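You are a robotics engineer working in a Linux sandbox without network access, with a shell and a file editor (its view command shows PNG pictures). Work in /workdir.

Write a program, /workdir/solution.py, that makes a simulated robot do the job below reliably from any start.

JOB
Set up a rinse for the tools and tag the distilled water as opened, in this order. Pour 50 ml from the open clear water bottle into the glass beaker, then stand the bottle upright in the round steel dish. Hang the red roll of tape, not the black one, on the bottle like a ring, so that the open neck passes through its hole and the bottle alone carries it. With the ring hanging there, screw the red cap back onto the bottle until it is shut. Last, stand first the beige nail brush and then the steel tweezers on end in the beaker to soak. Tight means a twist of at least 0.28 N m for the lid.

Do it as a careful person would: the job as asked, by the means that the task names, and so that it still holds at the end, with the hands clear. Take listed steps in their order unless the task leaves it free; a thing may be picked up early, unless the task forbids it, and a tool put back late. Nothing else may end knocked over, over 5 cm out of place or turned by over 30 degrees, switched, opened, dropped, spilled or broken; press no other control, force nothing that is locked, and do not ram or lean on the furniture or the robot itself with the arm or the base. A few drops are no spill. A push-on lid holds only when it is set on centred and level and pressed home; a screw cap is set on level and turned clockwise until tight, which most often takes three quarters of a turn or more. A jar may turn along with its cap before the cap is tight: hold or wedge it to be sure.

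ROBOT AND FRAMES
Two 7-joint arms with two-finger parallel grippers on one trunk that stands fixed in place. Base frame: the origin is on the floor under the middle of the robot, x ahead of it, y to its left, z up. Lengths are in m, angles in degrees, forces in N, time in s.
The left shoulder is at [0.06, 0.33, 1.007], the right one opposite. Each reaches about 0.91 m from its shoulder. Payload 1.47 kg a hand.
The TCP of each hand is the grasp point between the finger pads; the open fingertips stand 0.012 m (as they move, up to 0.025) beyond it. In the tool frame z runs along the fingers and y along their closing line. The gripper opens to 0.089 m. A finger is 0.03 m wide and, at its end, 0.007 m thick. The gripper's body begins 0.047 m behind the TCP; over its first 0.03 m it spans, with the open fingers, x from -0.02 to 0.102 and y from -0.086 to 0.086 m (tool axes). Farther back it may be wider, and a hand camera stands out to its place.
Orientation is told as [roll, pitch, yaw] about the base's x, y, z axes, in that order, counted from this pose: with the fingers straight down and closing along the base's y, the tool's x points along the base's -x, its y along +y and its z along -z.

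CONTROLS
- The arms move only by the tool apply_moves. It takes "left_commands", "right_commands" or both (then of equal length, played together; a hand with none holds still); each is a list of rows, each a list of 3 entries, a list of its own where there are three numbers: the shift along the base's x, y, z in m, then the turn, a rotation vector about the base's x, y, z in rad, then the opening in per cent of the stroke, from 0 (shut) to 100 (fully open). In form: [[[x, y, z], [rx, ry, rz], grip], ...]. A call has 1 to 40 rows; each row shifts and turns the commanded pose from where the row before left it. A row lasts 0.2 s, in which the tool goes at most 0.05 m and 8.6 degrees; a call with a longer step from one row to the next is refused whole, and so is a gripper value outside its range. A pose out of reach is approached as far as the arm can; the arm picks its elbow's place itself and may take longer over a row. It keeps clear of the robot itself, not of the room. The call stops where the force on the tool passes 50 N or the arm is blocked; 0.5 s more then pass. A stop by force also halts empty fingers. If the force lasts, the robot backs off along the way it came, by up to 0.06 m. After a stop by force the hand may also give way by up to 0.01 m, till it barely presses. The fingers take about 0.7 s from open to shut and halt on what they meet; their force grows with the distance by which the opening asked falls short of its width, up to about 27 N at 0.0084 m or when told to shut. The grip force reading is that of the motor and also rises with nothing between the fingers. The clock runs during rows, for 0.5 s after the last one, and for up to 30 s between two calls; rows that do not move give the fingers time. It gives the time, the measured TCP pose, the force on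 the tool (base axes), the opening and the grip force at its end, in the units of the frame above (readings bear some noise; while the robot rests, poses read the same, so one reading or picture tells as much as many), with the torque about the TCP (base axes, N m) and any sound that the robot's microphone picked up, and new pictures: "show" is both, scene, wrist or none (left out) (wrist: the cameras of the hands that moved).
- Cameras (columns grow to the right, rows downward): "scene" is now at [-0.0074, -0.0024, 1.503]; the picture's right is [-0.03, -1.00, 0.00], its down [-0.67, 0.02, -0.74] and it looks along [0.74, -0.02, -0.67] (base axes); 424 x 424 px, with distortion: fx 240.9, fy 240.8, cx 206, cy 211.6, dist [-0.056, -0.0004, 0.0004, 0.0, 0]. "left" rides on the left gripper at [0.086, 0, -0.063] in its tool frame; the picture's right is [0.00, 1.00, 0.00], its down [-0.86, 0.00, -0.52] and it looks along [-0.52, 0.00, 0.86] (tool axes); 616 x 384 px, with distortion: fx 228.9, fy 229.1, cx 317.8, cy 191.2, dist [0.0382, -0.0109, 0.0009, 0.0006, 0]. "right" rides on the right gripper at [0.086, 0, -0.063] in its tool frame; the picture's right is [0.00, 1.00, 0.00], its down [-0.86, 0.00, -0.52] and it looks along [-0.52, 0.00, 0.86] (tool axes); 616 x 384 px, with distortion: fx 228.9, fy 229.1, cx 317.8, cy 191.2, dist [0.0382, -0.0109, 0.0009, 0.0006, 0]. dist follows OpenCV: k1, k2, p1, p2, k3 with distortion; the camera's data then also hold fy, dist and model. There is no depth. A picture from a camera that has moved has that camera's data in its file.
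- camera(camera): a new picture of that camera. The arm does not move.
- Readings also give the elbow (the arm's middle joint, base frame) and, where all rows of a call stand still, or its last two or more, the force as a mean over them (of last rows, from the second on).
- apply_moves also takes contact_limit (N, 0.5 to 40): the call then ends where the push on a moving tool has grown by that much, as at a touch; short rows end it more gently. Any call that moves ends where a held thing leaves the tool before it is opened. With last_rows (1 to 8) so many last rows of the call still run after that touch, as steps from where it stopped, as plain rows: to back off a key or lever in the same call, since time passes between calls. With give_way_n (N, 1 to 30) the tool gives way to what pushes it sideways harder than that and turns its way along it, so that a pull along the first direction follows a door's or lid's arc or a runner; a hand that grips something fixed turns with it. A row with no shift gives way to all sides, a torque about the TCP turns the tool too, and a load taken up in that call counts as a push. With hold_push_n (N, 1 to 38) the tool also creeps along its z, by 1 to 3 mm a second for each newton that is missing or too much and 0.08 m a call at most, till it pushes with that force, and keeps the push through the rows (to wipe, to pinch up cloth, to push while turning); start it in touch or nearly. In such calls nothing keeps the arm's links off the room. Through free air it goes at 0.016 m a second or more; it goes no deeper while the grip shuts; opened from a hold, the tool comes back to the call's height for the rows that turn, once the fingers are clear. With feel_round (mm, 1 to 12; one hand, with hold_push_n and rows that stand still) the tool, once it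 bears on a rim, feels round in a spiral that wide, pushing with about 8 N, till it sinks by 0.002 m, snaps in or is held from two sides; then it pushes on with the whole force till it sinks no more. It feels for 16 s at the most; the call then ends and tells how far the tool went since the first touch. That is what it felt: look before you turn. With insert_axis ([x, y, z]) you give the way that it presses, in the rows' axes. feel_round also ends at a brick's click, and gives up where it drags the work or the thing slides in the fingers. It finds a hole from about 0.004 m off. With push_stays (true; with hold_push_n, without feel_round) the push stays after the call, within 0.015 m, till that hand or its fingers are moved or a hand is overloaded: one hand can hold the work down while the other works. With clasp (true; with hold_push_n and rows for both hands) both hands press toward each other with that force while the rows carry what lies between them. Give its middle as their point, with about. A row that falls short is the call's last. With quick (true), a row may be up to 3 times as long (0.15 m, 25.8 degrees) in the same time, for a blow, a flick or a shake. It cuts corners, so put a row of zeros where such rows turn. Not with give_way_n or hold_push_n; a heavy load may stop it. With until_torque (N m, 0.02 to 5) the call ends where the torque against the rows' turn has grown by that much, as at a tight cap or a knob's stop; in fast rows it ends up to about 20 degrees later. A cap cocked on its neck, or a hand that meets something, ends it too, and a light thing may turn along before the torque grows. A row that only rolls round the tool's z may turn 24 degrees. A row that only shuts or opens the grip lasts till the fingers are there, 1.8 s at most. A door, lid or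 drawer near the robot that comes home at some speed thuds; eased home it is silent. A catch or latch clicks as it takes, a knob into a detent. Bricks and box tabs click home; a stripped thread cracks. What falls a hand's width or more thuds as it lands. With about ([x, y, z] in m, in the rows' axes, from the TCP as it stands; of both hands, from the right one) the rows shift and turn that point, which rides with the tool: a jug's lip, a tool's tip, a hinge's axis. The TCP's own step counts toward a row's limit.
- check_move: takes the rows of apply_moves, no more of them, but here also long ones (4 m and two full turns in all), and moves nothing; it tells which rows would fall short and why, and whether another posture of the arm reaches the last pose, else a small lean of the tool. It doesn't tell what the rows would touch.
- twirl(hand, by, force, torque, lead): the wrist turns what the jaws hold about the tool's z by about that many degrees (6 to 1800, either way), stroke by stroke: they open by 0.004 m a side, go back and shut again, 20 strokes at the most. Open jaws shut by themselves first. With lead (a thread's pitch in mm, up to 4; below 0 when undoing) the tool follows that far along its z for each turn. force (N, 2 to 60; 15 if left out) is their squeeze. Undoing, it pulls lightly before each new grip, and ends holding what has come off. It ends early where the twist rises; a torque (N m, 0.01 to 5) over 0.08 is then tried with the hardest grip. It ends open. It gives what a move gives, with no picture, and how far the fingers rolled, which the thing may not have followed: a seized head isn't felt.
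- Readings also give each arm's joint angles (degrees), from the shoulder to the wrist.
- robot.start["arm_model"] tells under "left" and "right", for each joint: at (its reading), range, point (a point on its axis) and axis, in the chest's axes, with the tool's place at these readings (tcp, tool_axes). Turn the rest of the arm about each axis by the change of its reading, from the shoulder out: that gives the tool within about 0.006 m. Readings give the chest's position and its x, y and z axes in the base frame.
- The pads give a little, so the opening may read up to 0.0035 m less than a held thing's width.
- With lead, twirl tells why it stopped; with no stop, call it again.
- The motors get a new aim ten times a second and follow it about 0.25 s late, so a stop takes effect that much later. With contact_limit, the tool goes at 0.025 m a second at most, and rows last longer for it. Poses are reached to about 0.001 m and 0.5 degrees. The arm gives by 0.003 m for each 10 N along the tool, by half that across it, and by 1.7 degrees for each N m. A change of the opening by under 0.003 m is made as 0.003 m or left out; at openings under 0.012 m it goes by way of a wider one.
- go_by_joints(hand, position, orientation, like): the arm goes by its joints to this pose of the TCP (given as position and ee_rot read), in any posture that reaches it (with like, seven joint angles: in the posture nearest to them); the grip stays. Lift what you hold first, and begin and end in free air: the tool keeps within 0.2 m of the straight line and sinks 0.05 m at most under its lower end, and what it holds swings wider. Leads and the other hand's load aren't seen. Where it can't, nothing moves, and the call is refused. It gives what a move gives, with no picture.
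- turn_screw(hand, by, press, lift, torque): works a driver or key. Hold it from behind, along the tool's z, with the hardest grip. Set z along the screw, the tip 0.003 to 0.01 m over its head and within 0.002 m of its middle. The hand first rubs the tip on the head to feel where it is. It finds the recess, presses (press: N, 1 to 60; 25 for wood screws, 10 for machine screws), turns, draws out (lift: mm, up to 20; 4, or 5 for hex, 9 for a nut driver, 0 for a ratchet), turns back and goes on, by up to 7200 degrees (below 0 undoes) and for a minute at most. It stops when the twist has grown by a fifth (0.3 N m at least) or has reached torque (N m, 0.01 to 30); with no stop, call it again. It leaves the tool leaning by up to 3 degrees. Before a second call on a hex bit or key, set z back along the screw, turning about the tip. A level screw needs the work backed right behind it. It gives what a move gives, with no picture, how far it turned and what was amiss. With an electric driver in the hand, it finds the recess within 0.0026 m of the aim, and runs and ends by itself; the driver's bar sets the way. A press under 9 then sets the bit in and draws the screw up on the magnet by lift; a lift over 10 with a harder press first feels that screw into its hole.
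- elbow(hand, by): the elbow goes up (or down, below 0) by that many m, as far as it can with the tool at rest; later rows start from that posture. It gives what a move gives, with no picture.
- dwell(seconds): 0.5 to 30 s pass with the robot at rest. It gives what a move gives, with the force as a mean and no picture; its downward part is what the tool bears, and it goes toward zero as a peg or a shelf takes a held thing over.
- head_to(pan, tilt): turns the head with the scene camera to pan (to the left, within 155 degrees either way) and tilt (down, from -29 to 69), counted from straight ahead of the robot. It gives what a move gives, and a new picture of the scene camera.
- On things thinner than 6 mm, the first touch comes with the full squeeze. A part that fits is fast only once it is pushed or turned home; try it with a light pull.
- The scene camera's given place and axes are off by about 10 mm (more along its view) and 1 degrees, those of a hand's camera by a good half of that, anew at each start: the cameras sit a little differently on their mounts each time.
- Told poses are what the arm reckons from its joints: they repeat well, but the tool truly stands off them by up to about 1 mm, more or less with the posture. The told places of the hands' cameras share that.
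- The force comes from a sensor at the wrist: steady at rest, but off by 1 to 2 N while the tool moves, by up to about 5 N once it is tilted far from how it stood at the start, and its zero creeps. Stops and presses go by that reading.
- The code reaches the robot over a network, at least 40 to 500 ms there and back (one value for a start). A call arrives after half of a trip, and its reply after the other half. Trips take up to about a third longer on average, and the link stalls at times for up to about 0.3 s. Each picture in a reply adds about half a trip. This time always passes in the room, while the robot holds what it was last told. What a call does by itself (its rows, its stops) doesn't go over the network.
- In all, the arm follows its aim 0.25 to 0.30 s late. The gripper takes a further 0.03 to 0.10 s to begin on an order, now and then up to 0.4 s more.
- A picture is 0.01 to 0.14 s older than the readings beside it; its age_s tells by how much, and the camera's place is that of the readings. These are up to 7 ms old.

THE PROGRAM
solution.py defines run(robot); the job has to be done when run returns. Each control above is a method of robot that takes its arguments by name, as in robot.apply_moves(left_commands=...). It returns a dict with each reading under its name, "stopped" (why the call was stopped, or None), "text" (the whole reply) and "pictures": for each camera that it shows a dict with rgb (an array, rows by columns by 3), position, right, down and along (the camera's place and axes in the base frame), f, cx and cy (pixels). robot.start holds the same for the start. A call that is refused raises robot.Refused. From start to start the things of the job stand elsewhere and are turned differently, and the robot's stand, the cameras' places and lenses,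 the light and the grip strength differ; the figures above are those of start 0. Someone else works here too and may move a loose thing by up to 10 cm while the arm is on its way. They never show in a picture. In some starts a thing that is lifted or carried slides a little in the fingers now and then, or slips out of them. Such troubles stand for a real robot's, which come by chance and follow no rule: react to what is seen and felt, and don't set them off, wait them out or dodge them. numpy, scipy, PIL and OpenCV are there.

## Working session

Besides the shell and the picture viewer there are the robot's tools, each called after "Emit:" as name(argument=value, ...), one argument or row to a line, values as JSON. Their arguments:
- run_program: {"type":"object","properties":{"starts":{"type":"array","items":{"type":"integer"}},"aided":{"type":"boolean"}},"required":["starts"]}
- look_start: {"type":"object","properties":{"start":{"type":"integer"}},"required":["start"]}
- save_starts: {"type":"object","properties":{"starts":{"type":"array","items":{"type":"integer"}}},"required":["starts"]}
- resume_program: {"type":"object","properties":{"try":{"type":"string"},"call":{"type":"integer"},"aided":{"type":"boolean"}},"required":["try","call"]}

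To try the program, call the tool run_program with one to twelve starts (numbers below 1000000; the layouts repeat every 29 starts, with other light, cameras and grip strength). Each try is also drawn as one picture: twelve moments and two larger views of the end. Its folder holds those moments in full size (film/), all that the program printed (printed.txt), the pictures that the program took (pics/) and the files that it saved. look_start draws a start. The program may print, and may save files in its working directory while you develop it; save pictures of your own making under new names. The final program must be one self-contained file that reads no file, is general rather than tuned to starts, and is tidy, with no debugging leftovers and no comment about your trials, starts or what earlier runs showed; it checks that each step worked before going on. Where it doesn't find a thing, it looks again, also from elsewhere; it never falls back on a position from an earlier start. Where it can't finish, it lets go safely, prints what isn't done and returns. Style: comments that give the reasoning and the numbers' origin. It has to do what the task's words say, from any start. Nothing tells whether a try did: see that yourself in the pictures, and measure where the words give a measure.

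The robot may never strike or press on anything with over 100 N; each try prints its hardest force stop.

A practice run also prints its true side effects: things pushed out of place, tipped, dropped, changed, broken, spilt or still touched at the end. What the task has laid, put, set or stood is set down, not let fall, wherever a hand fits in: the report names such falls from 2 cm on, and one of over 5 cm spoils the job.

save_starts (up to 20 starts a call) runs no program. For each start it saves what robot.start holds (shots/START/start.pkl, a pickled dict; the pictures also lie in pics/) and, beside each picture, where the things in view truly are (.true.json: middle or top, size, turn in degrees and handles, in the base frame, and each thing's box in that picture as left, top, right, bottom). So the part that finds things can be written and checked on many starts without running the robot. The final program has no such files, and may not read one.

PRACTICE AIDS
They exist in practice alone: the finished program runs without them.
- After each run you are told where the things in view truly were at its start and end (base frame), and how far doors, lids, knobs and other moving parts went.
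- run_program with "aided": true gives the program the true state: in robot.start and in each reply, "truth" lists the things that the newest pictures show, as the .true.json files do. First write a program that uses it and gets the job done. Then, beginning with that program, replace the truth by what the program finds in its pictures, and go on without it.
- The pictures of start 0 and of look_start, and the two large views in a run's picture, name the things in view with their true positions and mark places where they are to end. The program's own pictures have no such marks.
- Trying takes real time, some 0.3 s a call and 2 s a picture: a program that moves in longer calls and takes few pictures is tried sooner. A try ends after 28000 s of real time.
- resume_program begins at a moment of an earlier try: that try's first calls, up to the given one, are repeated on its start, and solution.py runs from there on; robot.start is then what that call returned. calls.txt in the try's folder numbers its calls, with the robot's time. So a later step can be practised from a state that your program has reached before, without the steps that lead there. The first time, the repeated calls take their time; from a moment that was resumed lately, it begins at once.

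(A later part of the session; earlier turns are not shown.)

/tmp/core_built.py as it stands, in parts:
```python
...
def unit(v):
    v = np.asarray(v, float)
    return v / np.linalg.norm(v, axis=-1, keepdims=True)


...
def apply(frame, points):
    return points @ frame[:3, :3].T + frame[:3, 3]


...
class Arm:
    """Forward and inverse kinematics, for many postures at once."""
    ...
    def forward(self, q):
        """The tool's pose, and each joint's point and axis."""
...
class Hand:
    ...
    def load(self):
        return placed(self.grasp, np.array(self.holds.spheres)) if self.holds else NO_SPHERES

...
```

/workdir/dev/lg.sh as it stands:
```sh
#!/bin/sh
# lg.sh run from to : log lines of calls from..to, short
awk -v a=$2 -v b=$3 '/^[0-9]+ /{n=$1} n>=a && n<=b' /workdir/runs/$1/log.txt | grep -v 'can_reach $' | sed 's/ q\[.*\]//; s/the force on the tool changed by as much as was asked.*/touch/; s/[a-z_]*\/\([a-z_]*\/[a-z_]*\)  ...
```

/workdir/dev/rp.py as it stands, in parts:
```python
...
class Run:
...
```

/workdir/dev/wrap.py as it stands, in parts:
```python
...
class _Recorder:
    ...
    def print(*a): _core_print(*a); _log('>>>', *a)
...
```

```bash
cd /workdir; cat runs/019_start228/printed.txt | head -40; cut -c1-220 runs/019_start228/log.txt | head -60; cat dev/rp.py; cat dev/t56.py
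```

```text
pour 50 ml into the beaker: the right hand has no free way to the bottle
pour 50 ml into the beaker: the right hand has no free way to the bottle
pour 50 ml into the beaker: the right hand has no free way to the bottle
pour 50 ml into the beaker: the right hand has no free way to the bottle
pour 50 ml into the beaker: the right hand has no free way to the bottle
pour 50 ml into the beaker: the right hand has no free way to the bottle
pour 50 ml into the beaker: the right hand has no free way to the bottle
take the hands away: the right hand has no free way to its side
take the hands away: the right hand has no free way to its side
take the hands away: the right hand has no free way to its side
take the hands away: the right hand has no free way to its side
take the hands away: the right hand has no free way to its side
take the hands away: the right hand has no free way to its side
take the hands away: the right hand has no free way to its side
not done: pour 50 ml into the beaker; stand the bottle in the dish; hang the red tape on the bottle; screw the cap on; stand the nail brush in the beaker; stand the tweezers in the beaker
1 3.1 persist/survey l (540.1,419.9,1070.2) x^90.0 w88.8 F[-0.1,0.4,0.0] q[54,4,-67,98,4,80,-144]
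2 5.8 persist/survey l (559.4,340.4,1100.0) x^65.2 w88.8 F[-0.7,-0.5,0.7] q[23,27,-54,71,43,114,-168]
3 9.0 persist/survey l (580.4,199.3,1080.2) x^90.0 w88.8 F[0.1,0.7,-1.0] q[58,35,-58,66,8,101,-161]
4 11.8 persist/survey l (519.5,140.2,1099.7) x^90.0 w88.8 F[0.1,0.3,-0.1] q[75,7,-57,90,6,86,-162]
      cand bottle [0.4, 0.13, 0.12]
      fit bottle 0.80 at (570.8,48.9,871.5) lean 0.0 d(0.8,-1.1,-0.0) err (0.8,-0.1,0.5)
      cand beaker [0.67, 0.24, 0.2]
      fit beaker 0.84 at (539.6,-82.0,845.0) lean 0.0 d(-0.4,0.0,-0.0) err (-0.4,-2.0,-0.0)?
      fit beaker 0.84 at (539.6,-81.9,845.0) lean 0.0 d(-0.4,0.1,-0.0) err (-0.4,-1.9,-0.0)?
      fit beaker 0.84 at (539.6,-82.0,845.0) lean 0.0 d(-0.4,-0.0,-0.0) err (-0.4,-2.0,-0.0)?
      fit beaker 0.83 at (539.7,-81.9,845.0) lean 0.0 d(-0.3,0.1,-0.0) err (-0.3,-1.9,-0.0)?
      fit beaker 0.83 at (539.7,-81.8,845.0) lean 0.0 d(-0.3,0.2,-0.0) err (-0.3,-1.8,-0.0)?
      fit beaker 0.88 at (539.8,-82.2,845.0) lean 0.0 d(-0.2,-0.2,-0.0) err (-0.2,-2.2,-0.0)?
      fit beaker 0.86 at (539.8,-82.1,845.0) lean 0.0 d(-0.2,-0.1,-0.0) err (-0.2,-2.1,-0.0)?
      fit beaker 0.84 at (539.6,-81.9,845.0) lean 0.0 d(-0.4,0.1,-0.0) err (-0.4,-1.9,-0.0)?
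      fit beaker 0.81 at (539.6,-81.9,845.0) lean 0.0 d(-0.4,0.1,-0.0) err (-0.4,-1.9,-0.0)?
      fit beaker 0.82 at (539.8,-81.7,845.0) lean 0.0 d(-0.2,0.3,-0.0) err (-0.2,-1.7,-0.0)?
      fit beaker 0.83 at (539.7,-81.7,845.0) lean 0.0 d(-0.3,0.3,-0.0) err (-0.3,-1.7,-0.0)?
      fit beaker 0.84 at (539.6,-81.6,845.0) lean 0.0 d(-0.4,0.4,-0.0) err (-0.4,-1.6,-0.0)?
      fit beaker 0.83 at (539.5,-81.8,845.0) lean 0.0 d(-0.5,0.2,-0.0) err (-0.5,-1.8,-0.0)?
      cand dish [0.97, 0.63, 0.5]
      fit dish 0.97 at (616.0,360.2,770.0) lean 0.0 d(-4.0,-3.8,-0.0) err (1.0,0.2,-0.0)
      fit dish 0.24 at (857.6,-277.7,770.0) lean 0.0 d(-0.4,0.3,-0.0) err (242.6,-637.7,-0.0)
      fit dish 0.08 at (804.4,444.0,770.0) lean 0.0 d(2.4,2.0,-0.0) err (189.4,84.0,-0.0)
      cand red tape [0.9, 0.2, 0.17]
      fit red tape 0.99 at (530.4,587.3,759.5) lean 0.0 d(0.4,1.3,-0.0) err (1.4,-0.7,0.5)
      cand cap [0.75, 0.53, 0.29]
      fit cap 0.95 at (571.6,169.3,761.0) lean 0.0 d(3.6,1.3,-0.0) err (1.6,-0.7,-0.0)
      fit cap 0.20 at (528.2,550.6,761.0) lean 0.0 d(0.2,-1.4,-0.0) err (-41.8,380.6,-0.0)
      cand nail brush [0.92, 0.44, 0.42]
      fit nail brush 0.97 at (699.3,-253.6,767.0) lean 0.0 d(3.3,-1.6,0.0) err (0.3,-1.6,0.0)
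      fit nail brush 0.40 at (726.7,-274.5,767.0) lean 0.0 d(-3.3,-0.5,0.0) err (27.7,-22.5,0.0)
      fit nail brush 0.41 at (670.9,-232.2,767.0) lean 0.0 d(8.9,-2.2,0.0) err (-28.1,19.8,0.0)
      cand tweezers [0.86, 0.55, 0.54]
5 0.0 persist/pour/take_bottle/reach_for/park/go/can_reach 
6 22.7 persist/pour/take_bottle/reach_for/park/go/move/_play2 l (460.0,480.9,1120.4) x^90.0 w88.8 F[0.2,-0.1,-0.3] q[56,-23,-60,101,-20,91,-123]
7 24.9 persist/pour/take_bottle/reach_for/go/swing/move/_play2 r (501.2,-290.9,1120.2) x^65.0 w88.8 F[-1.5,-0.2,1.1] q[20,8,-33,86,28,107,-160]
8 27.8 persist/pour/take_bottle/reach_for/go/swing r (655.9,-13.4,1072.0) x^57.7 w88.8 F[-2.7,-1.3,0.2] q[34,11,-6,107,45,16,-98]
9 32.2 persist/pour/take_bottle/reach_for/go/swing r (462.3,29.6,1119.6) x^0.1 w88.8 F[-2.8,-2.1,-2.0] q[-41,-75,73,146,-12,-18,80]
>>> pour 50 ml into the beaker: the right hand has no free way to the bottle
>>> pour 50 ml into the beaker: the right hand has no free way to the bottle
>>> pour 50 ml into the beaker: the right hand has no free way to the bottle
>>> pour 50 ml into the beaker: the right hand has no free way to the bottle
>>> pour 50 ml into the beaker: the right hand has no free way to the bottle
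>>> pour 50 ml into the beaker: the right hand has no free way to the bottle
>>> pour 50 ml into the beaker: the right hand has no free way to the bottle
>>> take the hands away: the right hand has no free way to its side
>>> take the hands away: the right hand has no free way to its side
>>> take the hands away: the right hand has no free way to its side
>>> take the hands away: the right hand has no free way to its side
>>> take the hands away: the right hand has no free way to its side
>>> take the hands away: the right hand has no free way to its side
>>> take the hands away: the right hand has no free way to its side
>>> not done: pour 50 ml into the beaker; stand the bottle in the dish; hang the red tape on the bottle; screw the cap on; stand the nail brush in the beaker; stand the tweezers in the beaker
from core import *
class Run:
    def __init__(s,d):
        s.d=d=d if d.startswith('/') else '/workdir/runs/'+d; s.calls=pickle.load(open(d+'/calls.pkl','rb')); s.eyes={h:Eye() for h in HANDS}; s.state=[]; cur={}
        for n,a,r in s.calls:
            if isinstance(r,dict): cur={**cur,**r}
            s.state.append(cur)
        try: cal=pickle.load(open(d+'/cal.pkl','rb'))
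        except FileNotFoundError:
            V=[s.view(i,h) for i in range(5) for h in HANDS]; calibrate(V); learn_wood(V); cal={h:(e.mount,e.wood) for h,e in s.eyes.items()}; pickle.dump(cal,open(d+'/cal.pkl','wb'))
        for h in HANDS: s.eyes[h].mount,s.eyes[h].wood=cal[h]
    def file(s,i,h):
        idx=[j for j,c in enumerate(s.calls) if isinstance(c[2],dict) and h in (c[2].get('pictures') or {})]
        F=sorted(glob.glob(f'{s.d}/pics/*_{h}.png')); assert len(F)==len(idx),(len(F),len(idx)); return F[idx.index(i)]
    def pic(s,i,h): return dict(s.calls[i][2]['pictures'][h],rgb=cv2.imread(s.file(i,h))[...,::-1].copy())
    def view(s,i,h=None):
        h=h or s.calls[i][1]['camera']; r=s.state[i]
        return View(s.pic(i,h),s.eyes[h],pose(r[h+'_position'],from_angles(r[h+'_ee_rot'])),r[h+'_gripper_width'])
    def looks(s): return [i for i,c in enumerate(s.calls) if c[0]=='camera']
    def truth(s,i,k):
        tt=[t for t in tr(s.calls[i][2]) if t['name']==NAMES[k] and not(k is TAPE and t['yaw']==-90.0)]
        return tt[0] if tt else None
    def place(s,i,k):
        t=s.truth(i,k)
        if t is None: return None
        if k in (BEAKER,DISH): return pose([*t['top'][:2],BENCH])
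        return pose(np.array(t['centre'])-[0,0,t['size'][2]/2],turn(UP,t['yaw']*k.long))
def whos(R):
    log=open(R.d+'/log.txt').read().split('\n'); return {int(l.split()[0]):l.split()[2] for l in log if l[:1].isdigit() and len(l.split())>2}
import fake,os
from fake import *
go=C.Cell.go
def go3(self,hand,options,purpose):
    try: return go(self,hand,options,purpose)
    except NoWay:
        p=self.planner(hand); rated=p.shortlist(options); print(purpose,len(rated),'had',p.hand_gap(hand.tool[None],hand.leg(hand.tool)),'link',p.link_gap(hand.posture[None]),np.degrees(hand.posture),np.degrees(hand.arm.high),np.degrees(hand.arm.low)); print(hand.tool)
        print(len(p.by_rows(hand.tool,hand.posture,rated)),len(p.by_joints(hand.tool,hand.posture,rated))); print({k.name:v[:3,3] for k,v in self.places.items()}); os._exit(0)
C.Cell.go=go3
simulate(int(sys.argv[1]))
```

```bash
cd /workdir; export OMP_NUM_THREADS=1 OPENBLAS_NUM_THREADS=1; cat > dev/t63.py <<'E'
from rp import *
R=Run('019_start228')
for i in (7,8,9):
    n,a,r=R.calls[i]; print(n,{k:(np.round(v,3) if isinstance(v,list) and k!='right_commands' else v) for k,v in a.items() if k!='right_commands'}); print(r['text'][:600])
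m=R.calls[0][2]['arm_model']['right']; print(m['range'])
E
cd dev; python3 t63.py; cat fake.py
```

```text
apply_moves {}
t: 24.9
left_position: [0.4603, 0.4805, 1.1204]
left_ee_rot: [0.1, 0.0, 60.1]
left_ft_force: [0.1, 0.2, 0.0]
left_torque: [-0.03, 0.01, 0.0]
left_gripper_width: 0.0888
left_finger_force: 0.0
left_joint angles: [55.6, -23.3, -60.3, 100.6, -20.1, 91.4, -123.0]
left_elbow: [0.046, 0.4311, 1.2861]
right_position: [0.5012, -0.2909, 1.1202]
right_ee_rot: [18.2, 25.0, -24.8]
right_ft_force: [-1.5, -0.2, 1.1]
right_torque: [-0.05, -0.22, -0.08]
right_gripper_width: 0.0888
right_finger_force: 0.1
right_joint angles: [20.2, 7.9, -32.7, 85.5, 28.4, 107.0, -160.3]
right_elbow: [0.1479, -0.3279, 1.291]
rig
go_by_joints {'hand': 'right', 'position': array([ 0.66, -0.01,  1.07]), 'orientation': array([ 41.52,  32.27, -79.29]), 'like': array([ 35.47,  10.99,  -7.65, 107.11,  44.92,  16.56, -97.83])}
t: 27.8
left_position: [0.4601, 0.4806, 1.1204]
left_ee_rot: [0.1, 0.0, 60.1]
left_ft_force: [0.1, 0.1, -0.2]
left_torque: [-0.02, 0.01, 0.0]
left_gripper_width: 0.0888
left_finger_force: 0.0
left_joint angles: [55.6, -23.3, -60.2, 100.6, -20.1, 91.4, -123.0]
left_elbow: [0.0459, 0.432, 1.2862]
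right_position: [0.6559, -0.0134, 1.072]
right_ee_rot: [41.7, 32.3, -79.3]
right_ft_force: [-2.7, -1.3, 0.2]
right_torque: [0.11, -0.24, -0.1]
right_gripper_width: 0.0888
right_finger_force: 0.1
right_joint angles: [33.8, 11.0, -5.7, 107.3, 44.6, 16.0, -97.7]
right_elbow: [0.1519, -0.275, 1.2849]
chest 
go_by_joints {'hand': 'right', 'position': array([0.46, 0.03, 1.12]), 'orientation': array([170.,  90.,   0.]), 'like': array([ 49.51,  14.08,  18.75, 128.59,  61.31, -73.93, -35.2 ])}
t: 32.2
left_position: [0.4602, 0.4804, 1.1205]
left_ee_rot: [0.0, 0.0, 60.1]
left_ft_force: [0.4, 0.3, -0.2]
left_torque: [-0.04, 0.05, 0.0]
left_gripper_width: 0.0888
left_finger_force: 0.1
left_joint angles: [55.5, -23.3, -60.2, 100.6, -20.1, 91.4, -122.9]
left_elbow: [0.0459, 0.432, 1.2862]
right_position: [0.4623, 0.0296, 1.1196]
right_ee_rot: [-9.2, 89.9, -179.1]
right_ft_force: [-2.8, -2.1, -2.0]
right_torque: [0.08, -0.31, 0.2]
right_gripper_width: 0.0888
right_finger_force: 0.0
right_joint angles: [-40.8, -74.8, 73.4, 145.8, -12.2, -18.5, 79.5]
right_elbow: [-0.1178, -0.11, 1.098]
che
[[-175.0, 175.0], [-116.0, 118.0], [-175.0, 175.0], [-3.0, 181.0], [-175.0, 175.0], [-95.0, 178.0], [-175.0, 175.0]]
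# kinematic stand-in for the robot: tests planning and flow without rendering
from core import *
import traceback
def layout(i):
    T={}
    for c in ['scene','left','right']:
        for t in json.load(open(f'/workdir/shots/{i}/pics/000_{c}.true.json'))['things']: T[t['name']]=t
    P={}
    for k,n in NAMES.items():
        t=T.get(n,T.get('lab '+n))
        if t: P[k]=pose([*t.get('centre',t.get('top'))[:2],BENCH],turn(UP,t['yaw']*k.long))
    low=min(p[0,3] for k,p in P.items()); edge=0.45 if low<0.525 else 0.5 if low<0.575 else 0.55
    if CAP not in P:
        d=P[DISH][:3,3]; x=edge+0.08; P[CAP]=pose([x,d[1]-np.sqrt(max(0.14**2-(d[0]-x)**2,0)),BENCH])
    return P,edge
class FakeView:
    def __init__(s,picture,eye,tool,width): s.eye=eye; s.tool=tool
    def without(s,b): return s
class Fake:
    class Refused(Exception): pass
    def __init__(s,i,moves=0,seed=0):
        s.start=st=pickle.load(open(f'/workdir/shots/{i}/start.pkl','rb')); s.P,s.edge=layout(i); s.rng=np.random.default_rng(seed*100+i)
        s.arm={h:Arm(st,h) for h in HANDS}; s.q={h:np.radians(st[h+'_joint angles']) for h in HANDS}; s.w={h:0.089 for h in HANDS}; s.held={h:None for h in HANDS}
        s.t=0; s.poured=0; s.notes=[]; s.movable=set(s.rng.choice(7,moves,replace=False)); s.ncalls=0; s.swings=0; s.fixed=set(); s.carry={}
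    def tool(s,h): return s.arm[h].forward(s.q[h][None])[0][0]
    def reply(s,**kw):
        r=dict(t=s.t,stopped=None,text='',pictures={h:None for h in HANDS}); s.ncalls+=1
        for h in HANDS:
            T=s.tool(h); W=(2.25-s.poured*ML)*(s.held[h] is not None and s.held[h][0] is BOTTLE)
            r.update({h+'_position':T[:3,3],h+'_ee_rot':to_angles(T[:3,:3]),h+'_gripper_width':s.w[h],h+'_joint angles':np.degrees(s.q[h]),h+'_ft_force':np.array([0,0,-W+s.rng.normal()*.04]),h+'_torque':np.zeros(3),h+'_mean force':np.array([0,0,-W+s.rng.normal()*.012])})
        r.update(kw); return r
    def tick(s,dt):
        s.t+=dt
        for h in HANDS:
            if s.held[h]:
                k=s.held[h][0]; s.P[k]=s.tool(h)@s.held[h][1]; b=placed(s.P[k],np.array(k.spheres))
                if k.long and apart(pose(b[:,:3].mean(0)),s.P[BEAKER])>.025: s.carry.setdefault(k.name[:2],[]).append((dt,(b[:,2]+b[:,3]).max()-BENCH,b[:,0].mean()-s.edge))
            for j in list(s.movable):
                k=KINDS[j]
                if k not in s.fixed and np.linalg.norm(s.tool(h)[:3,3]-s.P[k][:3,3])<0.27 and s.t>15:
                    s.movable.discard(j)
                    for _ in range(100):
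                        p=shifted(s.P[k],heading(s.rng.uniform(0,360))*s.rng.uniform(.05,.1)); R=lambda k:max(abs(x)+r for x,r,hh in k.columns)
                        if s.edge+R(k)*.6<p[0,3]<min(0.76,s.edge+0.27) and -0.52<p[1,3]<0.63 and all(apart(p,q)>R(k)+R(o)+0.015 for o,q in s.P.items() if o is not k): s.P[k]=p; s.notes.append('moved '+k.name); break
        s.poured+=max((lean(s.P[BOTTLE])-91.9)*27-s.poured,0)*(1-np.exp(-dt/3.6))
    def track(s,h,q,cmd,row):
        n=max(1,int(np.ceil(max(np.linalg.norm(row[0])/.03,np.linalg.norm(row[1])/.15)))); ok=True
        for _ in range(n):
            cmd=pose(cmd[:3,3]+np.array(row[0])/n,Rotation.from_rotvec(np.array(row[1])/n).as_matrix()@cmd[:3,:3]); qq,o=s.arm[h].solve(cmd[None],q[None],8); q=qq[0]; ok&=o[0]
        return q,cmd,ok
    def check_move(s,**kw):
        (key,rows),=kw.items(); h=key[:-9]; q=s.q[h]; cmd=s.tool(h); assert len(rows)<=40
        for row in rows:
            q,cmd,ok=s.track(h,q,cmd,row)
            if not ok: return {h+' hand would fall short':'x'}
        return {}
    def apply_moves(s,left_commands=None,right_commands=None,show=None,contact_limit=None,**kw):
        R={h:r for h,r in zip(HANDS,(left_commands,right_commands)) if r}; cmd={h:s.tool(h) for h in R}; n=len(list(R.values())[0]); assert n<=40
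        for i in range(n):
            for h,rows in R.items():
                row=rows[i]; assert np.linalg.norm(row[0])<=.05 and np.linalg.norm(row[1])<=np.radians(8.6) and 0<=row[2]<=100,row
                s.q[h],cmd[h],ok=s.track(h,s.q[h],cmd[h],row); w=row[2]*STROKE/100
                if w<s.w[h]-1e-6 and not s.held[h] and w<1e-6:
                    tip=backed(s.tool(h),-0.01)[:3,3]
                    for k,p in s.P.items():
                        if k in GRIPS and k not in s.fixed and sphere_gap(np.r_[tip,0][None],placed(p,np.array(k.spheres)))<0.015:
                            w=GRIPS[k].width
                            if not(k is BOTTLE and TAPE in s.fixed): s.held[h]=(k,inverse(s.tool(h))@p)
                            break
                    s.w[h]=w
                elif w>1e-6:
                    if s.held[h]: 
                        if s.P[s.held[h][0]][2,3]<.755 and lean(s.P[s.held[h][0]])<5: s.notes.append('laid '+s.held[h][0].name); s.P[s.held[h][0]][2,3]=BENCH
                        elif s.held[h][0] is not BOTTLE: s.fixed.add(s.held[h][0])
                        else: s.fixed|={DISH}; s.movable.discard(0)
                    s.held[h]=None; s.w[h]=w
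                if s.held[h]: s.movable.discard(KINDS.index(s.held[h][0]))
            s.tick(0.2)
            if contact_limit and s.held[h]:
                k=s.held[h][0]; z=s.P[k][2,3]
                if z<({BOTTLE:.764,TAPE:.966,CAP:.991,NAIL_BRUSH:.81,STEEL_TWEEZERS:.814}[k] if apart(s.P[k],s.P[BEAKER if k.long else DISH])<.05 else BENCH)+.001: s.tick(.7); return s.reply(stopped='touch')
        s.tick(.7); return s.reply()
    def go_by_joints(s,hand,position,orientation,like): s.q[hand]=np.radians(like); s.tick(3); s.swings+=1; return s.reply()
    def camera(s,camera): s.tick(.3); return dict(t=s.t,pictures={h:None for h in HANDS})
    def dwell(s,seconds): s.tick(seconds+.3); return s.reply()
    def twirl(s,hand,**kw): s.tick(30); s.w[hand]=.0515; s.held[hand]=None; s.fixed.add(CAP); return s.reply(stopped='torque',**{'fingers rolled':300})
def simulate(i,moves=0,seed=0,verbose=False):
    F=Fake(i,moves,seed)
    def canon(k,p): return p if k.long or lean(p)>20 else pose(p[:3,3])
    def fit(kind,views,guess,spread,about=None,slack=0):
        p=F.P[kind]
        if np.linalg.norm(p[:3,3]-guess[:3,3])>0.014: return guess,0.
        return pose(p[:3,3],guess[:3,:3]),1.
    C.View=FakeView; C.calibrate=lambda v:1000; C.learn_wood=lambda v:None; C.bench_area=lambda v:np.array([[F.edge,-.55],[F.edge+.36,.7]])
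    C.fit=fit; C.refine=lambda k,v,g:fit(k,v,g,0); C.finds=lambda k,v,a,floor=BENCH:[(1,canon(k,F.P[k]))] if k in F.P and abs(F.P[k][2,3]-floor)<.02 else []; C.bench_map=lambda v,f,h,a:(np.ones(np.ceil((a[1]-a[0])/CELL).astype(int)[::-1],np.float32),None)
    out=[]; C.print=lambda *a:out.append(' '.join(map(str,a)))
    go=C.Cell.go
    def go2(self,hand,options,purpose):
        t0=time.time(); n=F.swings; t=F.t
        try: r=go(self,hand,options,purpose)
        finally:
            if verbose: print(f'  {hand.name} {purpose} cpu {time.time()-t0:.1f} t {F.t-t:.1f} swings {F.swings-n}',np.degrees(hand.posture).round(),hand.tool[:3,3])
        return r
    lift=C.Cell.lift; once=set()
    def lift2(self,hand,kind):
        lift(self,hand,kind)
        if kind not in once and kind.name[:3] in os.environ.get('P',''): once.add(kind); self.put_down(hand); raise Trouble('x')
    C.Cell.lift=lift2
    C.Cell.go=go2; t0=time.time()
    try: C.run(F)
    except Exception: out.append(traceback.format_exc())
    C.Cell.go=go; C.Cell.lift=lift
    print(i,f'cpu {time.time()-t0:.0f} t {F.t:.0f} calls {F.ncalls} swings {F.swings} ml {F.poured:.0f}',*[] if os.environ.get('P') else [f'{k}: t{c[:,0].sum():.0f} risk {(c[:,0]*ramp(1.5*c[:,1]-.05-c[:,2],0,.2)).sum():.1f}' for k,c in F.carry.items() for c in [np.array(c)]],F.notes,[o for o in out if not o.startswith('poured') and not o.endswith(': x')],flush=True)
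if __name__=='__main__':
    a=sys.argv[1:]; moves=int(os.environ.get('M',0))
    for i in (map(int,a) if a else range(29)): simulate(i,moves,int(os.environ.get('S',0)),len(a)==1)
```

```bash
cd /workdir/dev; export OMP_NUM_THREADS=1 OPENBLAS_NUM_THREADS=1; cat > t64.py <<'E'
from core import *
n=0;rows=[]
for d in sorted(glob.glob('/workdir/runs/0*')):
    try: calls=pickle.load(open(d+'/calls.pkl','rb'))
    except Exception: continue
    cur={}
    for i,(nm,a,r) in enumerate(calls):
        prev=cur
        if isinstance(r,dict): cur={**cur,**r}
        if nm=='go_by_joints' and 'like' in a:
            n+=1; h=a['hand']
            if not isinstance(r,dict): print(d[-12:],i,h,'refused',np.round(a['like']),str(r)[:200]); continue
            e=np.array(r[h+'_joint angles'])-a['like']; rows.append((abs(e).max(),*a['like']))
            if abs(e).max()>12: print(d[-12:],i,h,'from',np.round(prev[h+'_joint angles']),'like',np.round(a['like']),'got',np.round(r[h+'_joint angles']))
rows=np.array(rows); print(n,np.percentile(rows[:,0],[50,90,99])); print(rows[:,1:].min(0),rows[:,1:].max(0)); print(np.sort(rows[:,6])[:20].round())
E
python3 t64.py; cat risk.sh all.sh; python3 fake.py 25
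```

```text
019_start228 9 right from [ 34.  11.  -6. 107.  45.  16. -98.] like [ 50.  14.  19. 129.  61. -74. -35.] got [-41. -75.  73. 146. -12. -18.  80.]
019_start245 85 right from [  49.   13.  -18.  108.  134.   41. -139.] like [ 30.  -2.  -1. 106.  18.  43.  -7.] got [ 49.  -2. -19. 106.  17.  43.  -7.]
019_start247 200 right refused [ 67.  13. -80. 112.  52. 100.  11.] Refusedit found no way there; nothing moved
019_start247 201 right refused [ 66.  14. -80. 111.  53. 101.  11.] Refusedit found no way there; nothing moved
019_start247 202 right refused [ 66.  14. -80. 111.  53. 101.  11.] Refusedit found no way there; nothing moved
019_start247 203 right refused [ 66.  14. -80. 111.  53. 101.  11.] Refusedit found no way there; nothing moved
019_start247 204 right refused [ 66.  14. -80. 111.  53. 101.  11.] Refusedit found no way there; nothing moved
019_start247 205 right refused [ 66.  14. -80. 111.  53. 101.  11.] Refusedit found no way there; nothing moved
019_start247 206 right refused [ 66.  14. -80. 111.  53. 101.  11.] Refusedit found no way there; nothing moved
019_start247 207 right refused [ 66.  14. -80. 111.  53. 101.  11.] Refusedit found no way there; nothing moved
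019_start247 208 right refused [ 66.  14. -80. 111.  53. 101.  11.] Refusedit found no way there; nothing moved
39 [ 2.4   4.67 86.79]
[ -41.31  -56.21 -106.39   87.2  -140.5   -73.93 -153.64] [120.44  45.09  41.74 136.16 121.01 121.22 149.29]
[-74. -21.  17.  19.  37.  39.  43.  46.  47.  47.  51.  53.  54.  55.  57.  63.  68.  87.  88.  88.]
sh all.sh > /tmp/all.txt; grep -o 'na: t[0-9]* risk [0-9.]*' /tmp/all.txt | awk '{printf "%s ",$4; s+=$4} END{print "| mean",s/NR}'; grep -o 'tw: t[0-9]* risk [0-9.]*' /tmp/all.txt | awk '{printf "%s ",$4; s+=$4} END{print "| mean",s/NR}'; awk '{c+=$3; t+=$5; w+=$9} END{print "cpu",c/NR,"t",t/NR,"swings",w}' /tmp/all.txt; grep -v "\[\] \['done'\]" /tmp/all.txt
export OMP_NUM_THREADS=1 OPENBLAS_NUM_THREADS=1; cd /workdir/dev
(python3 fake.py $(seq 0 14) > /tmp/f1.txt & sleep 1; python3 fake.py $(seq 15 28) > /tmp/f2.txt; wait); cat /tmp/f1.txt /tmp/f2.txt | cut -c1-${W:-200}
  left to its side cpu 0.1 t 2.7 swings 0 [  57.  -24.  -61.  101.  -21.   92. -122.] [0.46 0.48 1.12]
  right to the bottle cpu 1.1 t 8.8 swings 2 [ 73.  35.  -4. 117.  73. -79. -26.] [0.46 0.05 1.02]
  right to the beaker cpu 0.2 t 2.1 swings 0 [ 71.  27.  -8. 136.  75. -82. -15.] [ 0.46 -0.08  1.01]
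  right to the dish cpu 0.3 t 4.1 swings 0 [ 38.  87.  43.  29. -51. -18.   5.] [0.61 0.36 1.01]
  left to look cpu 0.3 t 2.7 swings 0 [  61.  -47.  -52.  136.  -42.   67. -151.] [0.46 0.36 1.01]
  right to its side cpu 0.7 t 9.0 swings 2 [  22.  -17.  -52.  138.  100.   58. -134.] [ 0.56 -0.44  1.1 ]
  left to the red tape cpu 0.4 t 2.3 swings 0 [  92.  -37. -108.  105.  -38.   67. -138.] [0.53 0.59 0.91]
  left to the neck cpu 1.0 t 5.3 swings 0 [ 124.  -24. -118.   82.  -21.   87.  -69.] [0.6  0.41 1.07]
  left to the cap cpu 0.3 t 4.9 swings 0 [ 139.  -34. -111.  105.  -35.   66. -124.] [0.57 0.17 0.91]
  left to the neck cpu 1.0 t 6.5 swings 0 [ 131.   -8. -130.   92.   -6.   83.    1.] [0.56 0.36 1.08]
  right to the bottle cpu 0.2 t 4.5 swings 0 [  54.   45.  -16.   96.  149.   60. -150.] [0.57 0.24 0.9 ]
  left to its side cpu 0.1 t 1.7 swings 0 [ 122.  -11. -128.   86.   -9.   87.  -36.] [0.56 0.44 1.1 ]
  right to the nail brush cpu 0.1 t 4.1 swings 0 [  57.   38.  -59.   92.   29.   63. -148.] [ 0.65 -0.22  0.93]
  right to the beaker cpu 0.6 t 4.5 swings 0 [  13.   35.  -29.  103.   95.   97. -135.] [ 0.64 -0.2   0.96]
  right to look cpu 0.3 t 2.5 swings 0 [ 43.   8. -29. 114.  34.  56. -94.] [ 0.54 -0.11  0.95]
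  right to the tweezers cpu 0.5 t 10.0 swings 2 [ 77.  52. -96. 124.  55.  74. 104.] [ 0.51 -0.37  0.9 ]
  right to the beaker cpu 1.6 t 10.4 swings 2 [ 78.  30.  -7. 107. -56. 114. 143.] [ 0.38 -0.07  0.98]
  right to look cpu 0.2 t 2.7 swings 0 [ 43.  17.  -3. 100. -25.  70. 110.] [ 0.53 -0.05  0.95]
  right to its side cpu 0.1 t 3.1 swings 0 [ 25. -14. -31. 116. -21.  54.  33.] [ 0.56 -0.44  1.1 ]
25 cpu 10 t 297 calls 141 swings 8 ml 48 na: t9 risk 2.3 tw: t15 risk 11.7 [] ['done']
```

```bash
cd /workdir; W=170 dev/lg.sh 019_start247 176 260 | grep -v 'fit beaker\|cand' | cut -c1-190
```

```text
176 0.0 persist/soak/look right
      TRUE nail brush (638.0,-76.0,823.0) -> (395.0,-70.0,920.0) yaw -40.0 tilt 90
      fit nail brush 0.23 at (398.4,-72.2,912.2) lean 90.1 d(-0.0,-0.0,0.0) err (3.4,-2.2,-7.8)
      fit nail brush 0.72 at (407.6,-80.3,907.5) lean 90.1 d(9.3,-8.0,-4.7) err (12.6,-10.3,-12.5)
      fit nail brush 0.52 at (411.9,-83.3,908.0) lean 99.9 d(13.4,-10.9,-1.3) err (16.9,-13.3,-12.0)
177 361.0 persist/soak_brush/soak/move/_play2 r (518.6,-17.5,962.2) x^10.1 w33.9 F[-0.5,-0.1,-0.3]
178 0.0 persist/soak/look right
      TRUE nail brush (395.0,-70.0,920.0) -> (532.0,-29.0,924.0) yaw -41.0 tilt 90
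      fit nail brush 0.73 at (544.6,-39.5,911.7) lean 89.8 d(-0.0,-0.0,0.0) err (12.6,-10.5,-12.3)
      fit nail brush 0.64 at (552.2,-44.7,906.0) lean 89.8 d(7.6,-5.2,-5.7) err (20.2,-15.7,-18.0)
      fit nail brush 0.66 at (549.4,-43.1,909.0) lean 92.6 d(4.9,-3.6,-1.9) err (17.4,-14.1,-15.0)
179 368.3 persist/soak_brush/soak/touch/_play2 r (511.0,-12.2,861.7) x^10.1 w33.9 F[0.0,0.1,0.5] STOP stopped in row 28 (right hand): touch
180 369.5 persist/soak_brush/soak/let_go_in_beaker/move/_play2 r (511.3,-12.5,864.9) x^10.1 w33.9 F[-0.1,-0.3,-0.1]
181 370.9 persist/soak_brush/soak/let_go_in_beaker/move/_play2 r (511.3,-12.5,864.7) x^10.4 w38.9 F[-0.4,-0.1,0.3]
182 372.1 persist/soak_brush/soak/let_go_in_beaker/deliver/release/move/_play2 r (511.3,-12.5,864.7) x^10.4 w38.9 F[-0.4,-0.2,0.3]
183 374.6 persist/soak_brush/soak/let_go_in_beaker/deliver/back_out/move/_play2 r (465.4,25.7,914.3) x^10.3 w38.9 F[0.0,-0.2,0.6]
185 378.6 persist/soak_brush/verify/watch/go/move/_play2 r (516.5,-21.2,951.9) x^64.9 w88.8 F[-0.5,-0.1,0.2]
186 0.0 persist/soak_brush/watch/look right
      TRUE nail brush (532.0,-29.0,924.0) -> (546.0,-34.0,802.0) yaw 146.0 tilt 90
      fit nail brush 0.69 at (550.3,-39.0,800.3) lean 94.2 d(9.0,5.3,0.2) err (4.3,-5.0,-1.7)
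187 382.0 persist/soak_tweezers/soak/take/reach_for/go/swing/move/_play2 r (504.1,-34.0,1119.0) x^65.0 w88.8 F[-0.2,-0.1,0.0]
188 384.4 persist/soak_tweezers/soak/take/go/swing r (525.8,-181.6,1002.3) x^75.5 w88.8 F[-0.2,-0.3,0.4]
189 386.8 persist/soak_tweezers/soak/take/go/swing r (512.8,-241.5,1120.1) x^90.2 w88.8 F[-0.5,-0.3,0.1]
191 389.6 persist/soak_tweezers/soak/take/reach_for/go/move/_play2 r (512.7,-241.3,895.6) x^90.0 w29.7 F[-0.5,-0.3,0.5]
192 0.0 persist/soak_tweezers/soak/reach_for/look right
193 392.6 persist/soak_tweezers/soak/take/reach_for/move/_play2 r (511.7,-242.3,805.1) x^89.8 w29.7 F[-0.5,-0.4,0.4]
194 0.0 persist/soak_tweezers/soak/reach_for/look right
195 395.8 persist/soak_tweezers/soak/take/reach_for/touch/_play2 r (509.5,-240.3,776.1) x^90.0 w29.7 F[-0.6,-0.1,0.7]
196 397.6 persist/soak_tweezers/soak/take/lift/seize/move/_play2 r (509.6,-240.8,776.2) x^90.0 w3.9 F[-0.3,-0.4,0.4]
197 399.3 persist/soak_tweezers/soak/take/lift/back_out/move/_play2 r (509.4,-241.3,830.8) x^90.0 w3.9 F[-0.4,-0.2,0.2]
198 0.0 persist/soak_tweezers/soak/lift/look right
      TRUE tweezers (563.0,-223.0,754.0) -> (563.0,-223.0,809.0) yaw 18.0 tilt 0
199 403.9 persist/soak_tweezers/soak/go/swing/move/_play2 r (509.3,-241.5,1120.6) x^90.0 w3.9 F[-0.4,0.0,0.1]
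200 persist/soak_tweezers/go/swing go_by_joints REFUSED it found no way there; nothing moved
201 persist/soak_tweezers/go/swing go_by_joints REFUSED it found no way there; nothing moved
202 persist/soak_tweezers/go/swing go_by_joints REFUSED it found no way there; nothing moved
>>> stand the tweezers in the beaker: the right hand has no free way to the beaker
203 persist/soak_tweezers/go/swing go_by_joints REFUSED it found no way there; nothing moved
204 persist/soak_tweezers/go/swing go_by_joints REFUSED it found no way there; nothing moved
205 persist/soak_tweezers/go/swing go_by_joints REFUSED it found no way there; nothing moved
>>> stand the tweezers in the beaker: the right hand has no free way to the beaker
206 persist/soak_tweezers/go/swing go_by_joints REFUSED it found no way there; nothing moved
207 persist/soak_tweezers/go/swing go_by_joints REFUSED it found no way there; nothing moved
208 persist/soak_tweezers/go/swing go_by_joints REFUSED it found no way there; nothing moved
>>> stand the tweezers in the beaker: the right hand has no free way to the beaker
210 419.5 persist/recover/put_down/go/move/_play2 r (536.4,-321.1,830.8) x^90.3 w3.9 F[-0.2,-0.2,0.5]
211 420.7 persist/recover/put_down/move/_play2 r (537.8,-321.5,816.4) x^89.7 w3.9 F[-0.2,0.4,0.6]
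212 424.4 persist/recover/put_down/touch/_play2 r (537.0,-324.2,775.9) x^90.2 w3.6 F[-0.1,-0.1,0.8] STOP stopped in row 13 (right hand): touch
213 426.0 persist/recover/put_down/release/move/_play2 r (536.7,-323.3,775.9) x^90.0 w30.0 F[-0.4,-0.3,0.8]
214 428.1 persist/recover/put_down/back_out/move/_play2 r (536.0,-324.0,896.9) x^90.3 w30.0 F[-0.5,-0.1,0.6]
216 430.0 persist/soak_tweezers/soak/take/reach_for/go/move/_play2 r (536.4,-324.9,894.2) x^90.2 w30.0 F[-0.2,0.0,0.7]
217 0.0 persist/soak_tweezers/soak/reach_for/look right
      TRUE tweezers (563.0,-223.0,809.0) -> (595.0,-322.0,754.0) yaw 1.0 tilt 0
>>> stand the tweezers in the beaker: the beaker had been moved
218 432.1 persist/recover/back_out/move/_play2 r (536.4,-325.0,894.4) x^90.2 w30.0 F[-0.3,0.0,0.6]
220 433.8 persist/soak_tweezers/soak/take/reach_for/go/move/_play2 r (540.9,-325.1,895.6) x^90.2 w30.0 F[-0.2,-0.1,0.5]
221 0.0 persist/soak_tweezers/soak/reach_for/look right
222 436.7 persist/soak_tweezers/soak/take/reach_for/move/_play2 r (540.4,-326.5,804.9) x^90.1 w30.0 F[-0.2,0.0,0.8]
223 0.0 persist/soak_tweezers/soak/reach_for/look right
224 440.3 persist/soak_tweezers/soak/take/reach_for/touch/_play2 r (540.8,-325.2,775.7) x^90.0 w30.0 F[-0.1,0.0,1.1] STOP stopped in row 7 (right hand): touch
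225 441.9 persist/soak_tweezers/soak/take/lift/seize/move/_play2 r (540.8,-325.2,775.9) x^90.0 w3.9 F[-0.1,0.0,1.1]
226 443.8 persist/soak_tweezers/soak/take/lift/back_out/move/_play2 r (540.9,-324.5,831.0) x^90.0 w3.9 F[-0.1,0.0,0.4]
227 0.0 persist/soak_tweezers/soak/lift/look right
      TRUE tweezers (595.0,-322.0,754.0) -> (595.0,-322.0,809.0) yaw 2.0 tilt 0
229 454.6 persist/soak_tweezers/soak/go/move/_play2 r (608.0,-211.5,876.7) x^42.3 w3.9 F[-0.6,0.0,0.0]
230 458.0 persist/soak_tweezers/soak/go/move/_play2 r (533.3,-192.0,977.8) x^0.0 w3.9 F[-0.4,-0.2,0.5]
231 0.0 persist/soak/look right
      TRUE tweezers (595.0,-322.0,809.0) -> (554.0,-192.0,921.0) yaw -33.0 tilt 90
>>> stand the tweezers in the beaker: the beaker had been moved
233 462.8 persist/soak_tweezers/soak/go/move/_play2 r (514.4,-193.0,979.6) x^0.5 w3.9 F[-0.1,-0.2,0.4]
234 0.0 persist/soak/look right
      TRUE tweezers (554.0,-192.0,921.0) -> (531.0,-179.0,923.0) yaw 8.0 tilt 91
235 466.0 persist/soak_tweezers/soak/move/_play2 r (505.5,-43.6,978.3) x^0.6 w3.9 F[-0.1,-0.4,0.5]
236 0.0 persist/soak/look right
      TRUE tweezers (531.0,-179.0,923.0) -> (522.0,-30.0,922.0) yaw 10.0 tilt 91
237 473.7 persist/soak_tweezers/soak/touch/_play2 r (505.9,-44.3,870.1) x^0.6 w3.9 F[-0.4,-0.5,1.2] STOP stopped in row 30 (right hand): touch
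238 474.9 persist/soak_tweezers/soak/let_go_in_beaker/move/_play2 r (505.9,-44.5,870.9) x^0.5 w3.9 F[-0.3,-0.5,0.4]
239 476.3 persist/soak_tweezers/soak/let_go_in_beaker/move/_play2 r (505.8,-44.4,870.6) x^0.4 w22.1 F[-0.2,-0.2,0.7]
240 477.4 persist/soak_tweezers/soak/let_go_in_beaker/deliver/release/move/_play2 r (505.8,-44.4,870.6) x^0.4 w22.1 F[-0.1,-0.2,0.7]
241 479.8 persist/soak_tweezers/soak/let_go_in_beaker/deliver/back_out/move/_play2 r (459.3,-82.4,930.7) x^0.4 w22.1 F[-0.1,-0.4,0.7]
242 483.0 persist/soak_tweezers/go/swing r (503.1,88.6,923.7) x^40.5 w22.1 F[-0.5,0.1,0.8]
243 485.8 persist/soak_tweezers/go/swing r (516.6,-52.2,1120.5) x^65.0 w22.1 F[-0.3,-0.2,0.6]
245 489.2 persist/soak_tweezers/watch/go/move/_play2 r (516.9,-21.4,951.2) x^65.0 w88.8 F[-0.6,-0.2,0.6]
246 0.0 persist/watch/look right
      TRUE nail brush (546.0,-34.0,802.0) -> (549.0,-37.0,802.0) yaw 150.0 tilt 90
      TRUE tweezers (522.0,-30.0,922.0) -> (517.0,-39.0,814.0) yaw 68.0 tilt 99
248 495.0 persist/clear_hands/park/go/move/_play2 r (560.4,-440.3,1100.2) x^64.9 w88.8 F[0.1,0.2,0.8]
>>> done
```

```bash
cd /workdir/dev; export OMP_NUM_THREADS=1 OPENBLAS_NUM_THREADS=1; cat > t65.py <<'E'
from core import *
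np.set_printoptions(precision=2,suppress=True,linewidth=200)
for d in sorted(glob.glob('/workdir/runs/0*')):
    try: calls=pickle.load(open(d+'/calls.pkl','rb'))
    except Exception: continue
    cur={}
    if 'arm_model' not in calls[0][2]: continue
    for i,(nm,a,r) in enumerate(calls):
        prev=cur
        if isinstance(r,dict): cur={**cur,**r}
        if nm=='go_by_joints' and 'like' in a and not (i>200 and i<209):
            h=a['hand']; arm=Arm(calls[0][2],h); q0=np.radians(prev[h+'_joint angles']); q1=np.radians(a['like'])
            s=np.linspace(0,1,31)[:,None]; q=q0+s*(q1-q0); T,pts,ax=arm.forward(q); p=T[:,:3,3]; line=p[0]+s*(p[-1]-p[0])
            u=unit(p[-1]-p[0]); t=np.clip((p-p[0])@u,0,np.linalg.norm(p[-1]-p[0])); dev=np.linalg.norm(p-p[0]-t[:,None]*u,axis=1).max()
            ok='REFUSED' if not isinstance(r,dict) else 'off %.0f'%abs(np.array(r[h+'_joint angles'])-a['like']).max()
            # camera to forearm
            cam=apply(T[-1],np.array([0.09,0,-0.08])); e,w=pts[-1,3],pts[-1,5]; tt=np.clip((cam-e)@(w-e)/((w-e)@(w-e)),0,1); 
            print(d[-12:],i,h[0],ok,np.degrees(q0).round(),np.degrees(q1).round(),p[-1],'dev %.2f sink %.3f'%(dev,min(p[0,2],p[-1,2])-p[:,2].min()),'cam %.2f'%np.linalg.norm(cam-e-tt*(w-e)),'dt %.1f'%(cur['t']-prev['t']))
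E
python3 t65.py
```

```text
011_start205 176 r off 0 [  52.    9.  -20.  114.  126.   50. -134.] [ 41.  -7.  -1. 119.  48.  54. -32.] [0.39 0.09 1.07] dev 0.03 sink 0.000 cam 0.23 dt 2.9
011_start205 177 r off 1 [ 41.  -7.  -1. 119.  48.  54. -32.] [ 28. -22.  20. 124. -31.  57.  70.] [ 0.42 -0.05  1.12] dev 0.04 sink 0.012 cam 0.22 dt 2.8
012_start204 351 r off 1 [ -60.    9.   76.   87.   -8.  101. -175.] [ -17.   20.    5.  104.   50.  111. -148.] [ 0.46 -0.21  1.02] dev 0.02 sink 0.000 cam 0.16 dt 2.3
012_start204 352 r off 3 [ -18.   20.    6.  104.   50.  111. -148.] [  29.   27.  -72.  120.  112.  121. -125.] [ 0.58 -0.37  1.12] dev 0.04 sink 0.000 cam 0.18 dt 2.3
017_start217 82 l off 5 [ 124.  -33.  -79.   88.  -33.   97. -138.] [  44.    1.    1.   90.   -0.   88. -150.] [ 0.4  -0.01  1.12] dev 0.11 sink 0.000 cam 0.17 dt 3.2
017_start219 29 r off 4 [ 86.  31. -91.  92.  46.  69. -40.] [ 83.  24. -89.  89.  49.  93. -96.] [ 0.55 -0.13  1.12] dev 0.01 sink 0.006 cam 0.20 dt 1.9
017_start219 30 r off 3 [ 83.  20. -86.  90.  45.  90. -94.] [  77.   45. -105.   87.   69.  110. -104.] [ 0.55 -0.13  1.12] dev 0.01 sink 0.004 cam 0.20 dt 1.6
017_start219 31 r off 4 [  79.   42. -102.   88.   66.  107. -103.] [ 83.  24. -89.  89.  49.  93. -96.] [ 0.55 -0.13  1.12] dev 0.00 sink 0.002 cam 0.20 dt 1.8
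018_start220 145 r off 3 [  54.   13.  -23.  108.  136.   42. -138.] [-34.  -6.  42. 112. -23.  39.  43.] [ 0.64 -0.28  1.12] dev 0.04 sink 0.038 cam 0.23 dt 4.3
018_start220 163 r off 3 [-42.   8.  59.  94. -27.  66.  53.] [-41. -29.  28. 130.  45.  47. -51.] [ 0.54 -0.35  1.12] dev 0.04 sink 0.033 cam 0.22 dt 2.8
018_start222 146 r off 2 [  63.   15.  -28.  107.  131.   48. -133.] [ 69.  11. -35.  99.  53.  68. -17.] [0.43 0.13 1.07] dev 0.05 sink 0.000 cam 0.23 dt 3.3
018_start222 147 r off 2 [ 71.  11. -38.  99.  54.  68. -18.] [ 75.   7. -42.  90. -25.  89.  98.] [ 0.52 -0.15  1.12] dev 0.04 sink 0.022 cam 0.20 dt 3.2
018_start223 193 r off 2 [ 10.   4. -14.  90.  26.  87. -95.] [ 29.   1.  -5.  90.   0.  88. 140.] [ 0.5  -0.13  1.12] dev 0.01 sink 0.006 cam 0.17 dt 5.4
018_start225 176 r off 2 [   9.    3.  -19.   91.   26.   90. -101.] [ 120.  -43.  -65.   96.  -40.  102. -154.] [ 0.47 -0.18  1.12] dev 0.10 sink 0.000 cam 0.16 dt 3.2
018_start226 90 l off 1 [  47.  -38.  -26.  125.  -22.   78. -153.] [ 100.  -22.  -85.   89.  -22.   92. -106.] [0.54 0.36 1.12] dev 0.01 sink 0.009 cam 0.19 dt 2.1
018_start227 136 r off 1 [  67.    6.  -32.  116.  140.   40. -144.] [  85.   31. -100.   89.   30.   94.   33.] [ 0.54 -0.25  1.12] dev 0.05 sink 0.039 cam 0.23 dt 4.2
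019_start228 8 r off 2 [  20.    8.  -33.   86.   28.  107. -160.] [ 35.  11.  -8. 107.  45.  17. -98.] [ 0.66 -0.01  1.07] dev 0.04 sink 0.000 cam 0.20 dt 2.9
019_start228 9 r off 115 [ 34.  11.  -6. 107.  45.  16. -98.] [ 50.  14.  19. 129.  61. -74. -35.] [0.46 0.03 1.12] dev 0.04 sink 0.000 cam 0.22 dt 4.4
019_start231 143 r off 3 [  54.   10.  -16.  109.  157.   31. -157.] [ 42. -36. -22. 136. -42.  47.  47.] [ 0.5  -0.26  1.12] dev 0.06 sink 0.017 cam 0.23 dt 5.0
019_start245 85 r off 18 [  49.   13.  -18.  108.  134.   41. -139.] [ 30.  -2.  -1. 106.  18.  43.  -7.] [ 0.56 -0.01  1.14] dev 0.04 sink 0.000 cam 0.24 dt 3.4
019_start245 86 r off 1 [ 49.  -2. -19. 106.  17.  43.  -7.] [  25.   -9.   11.  129. -103.   51.  123.] [ 0.58 -0.13  1.12] dev 0.05 sink 0.043 cam 0.19 dt 3.4
019_start246 83 r off 6 [  21.   29.    7.   87.  105.   55. -122.] [  77.  -27.  -40.  136.  121.   19. -143.] [ 0.48 -0.02  1.12] dev 0.07 sink 0.000 cam 0.18 dt 2.2
019_start246 121 r off 2 [  61.    5.  -77.   90.    5.   88. -146.] [ 49.  12. -31.  95. -67.  63.  -3.] [ 0.69 -0.28  1.17] dev 0.04 sink 0.004 cam 0.24 dt 4.1
019_start246 122 r off 4 [ 51.  12. -33.  95. -67.  62.  -3.] [  37.   18.   17.  101. -141.   37.  141.] [0.55 0.2  1.12] dev 0.07 sink 0.000 cam 0.18 dt 4.0
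019_start246 143 r off 4 [  35.   18.   19.  101. -142.   37.  141.] [ 56. -19. -24. 109. -89.  46.  62.] [ 0.6  -0.18  1.34] dev 0.05 sink 0.000 cam 0.22 dt 2.7
019_start246 144 r off 3 [ 52. -18. -21. 109. -88.  45.  62.] [ 75. -56. -64. 118. -37.  55. -18.] [ 0.57 -0.38  1.12] dev 0.08 sink 0.000 cam 0.23 dt 2.8
019_start247 188 r off 2 [ 27.   4.  17.  92. -26.  78.  78.] [ 59.  18. -44.  92.   3.  87. 114.] [ 0.53 -0.18  1.  ] dev 0.02 sink 0.000 cam 0.19 dt 2.4
019_start247 189 r off 1 [ 58.  18. -43.  92.   2.  87. 115.] [  92.   33. -106.   93.   31.   97.  149.] [ 0.51 -0.24  1.12] dev 0.03 sink 0.000 cam 0.16 dt 2.4
019_start247 200 r REFUSED [  92.   34. -108.   93.   32.   97.  148.] [ 67.  13. -80. 112.  52. 100.  11.] [ 0.47 -0.2   1.03] dev 0.03 sink 0.001 cam 0.23 dt 0.0
019_start247 242 r off 1 [-14.  46.  38. 156. -23. -93. -30.] [  9.  19.  31. 134. -14. -21. -19.] [0.5  0.09 0.92] dev 0.02 sink 0.022 cam 0.23 dt 3.2
019_start247 243 r off 1 [  9.  19.  31. 134. -13. -21. -20.] [ 24.  -8.   7. 110.   1.  53.   1.] [ 0.52 -0.05  1.12] dev 0.05 sink 0.000 cam 0.24 dt 2.8
```

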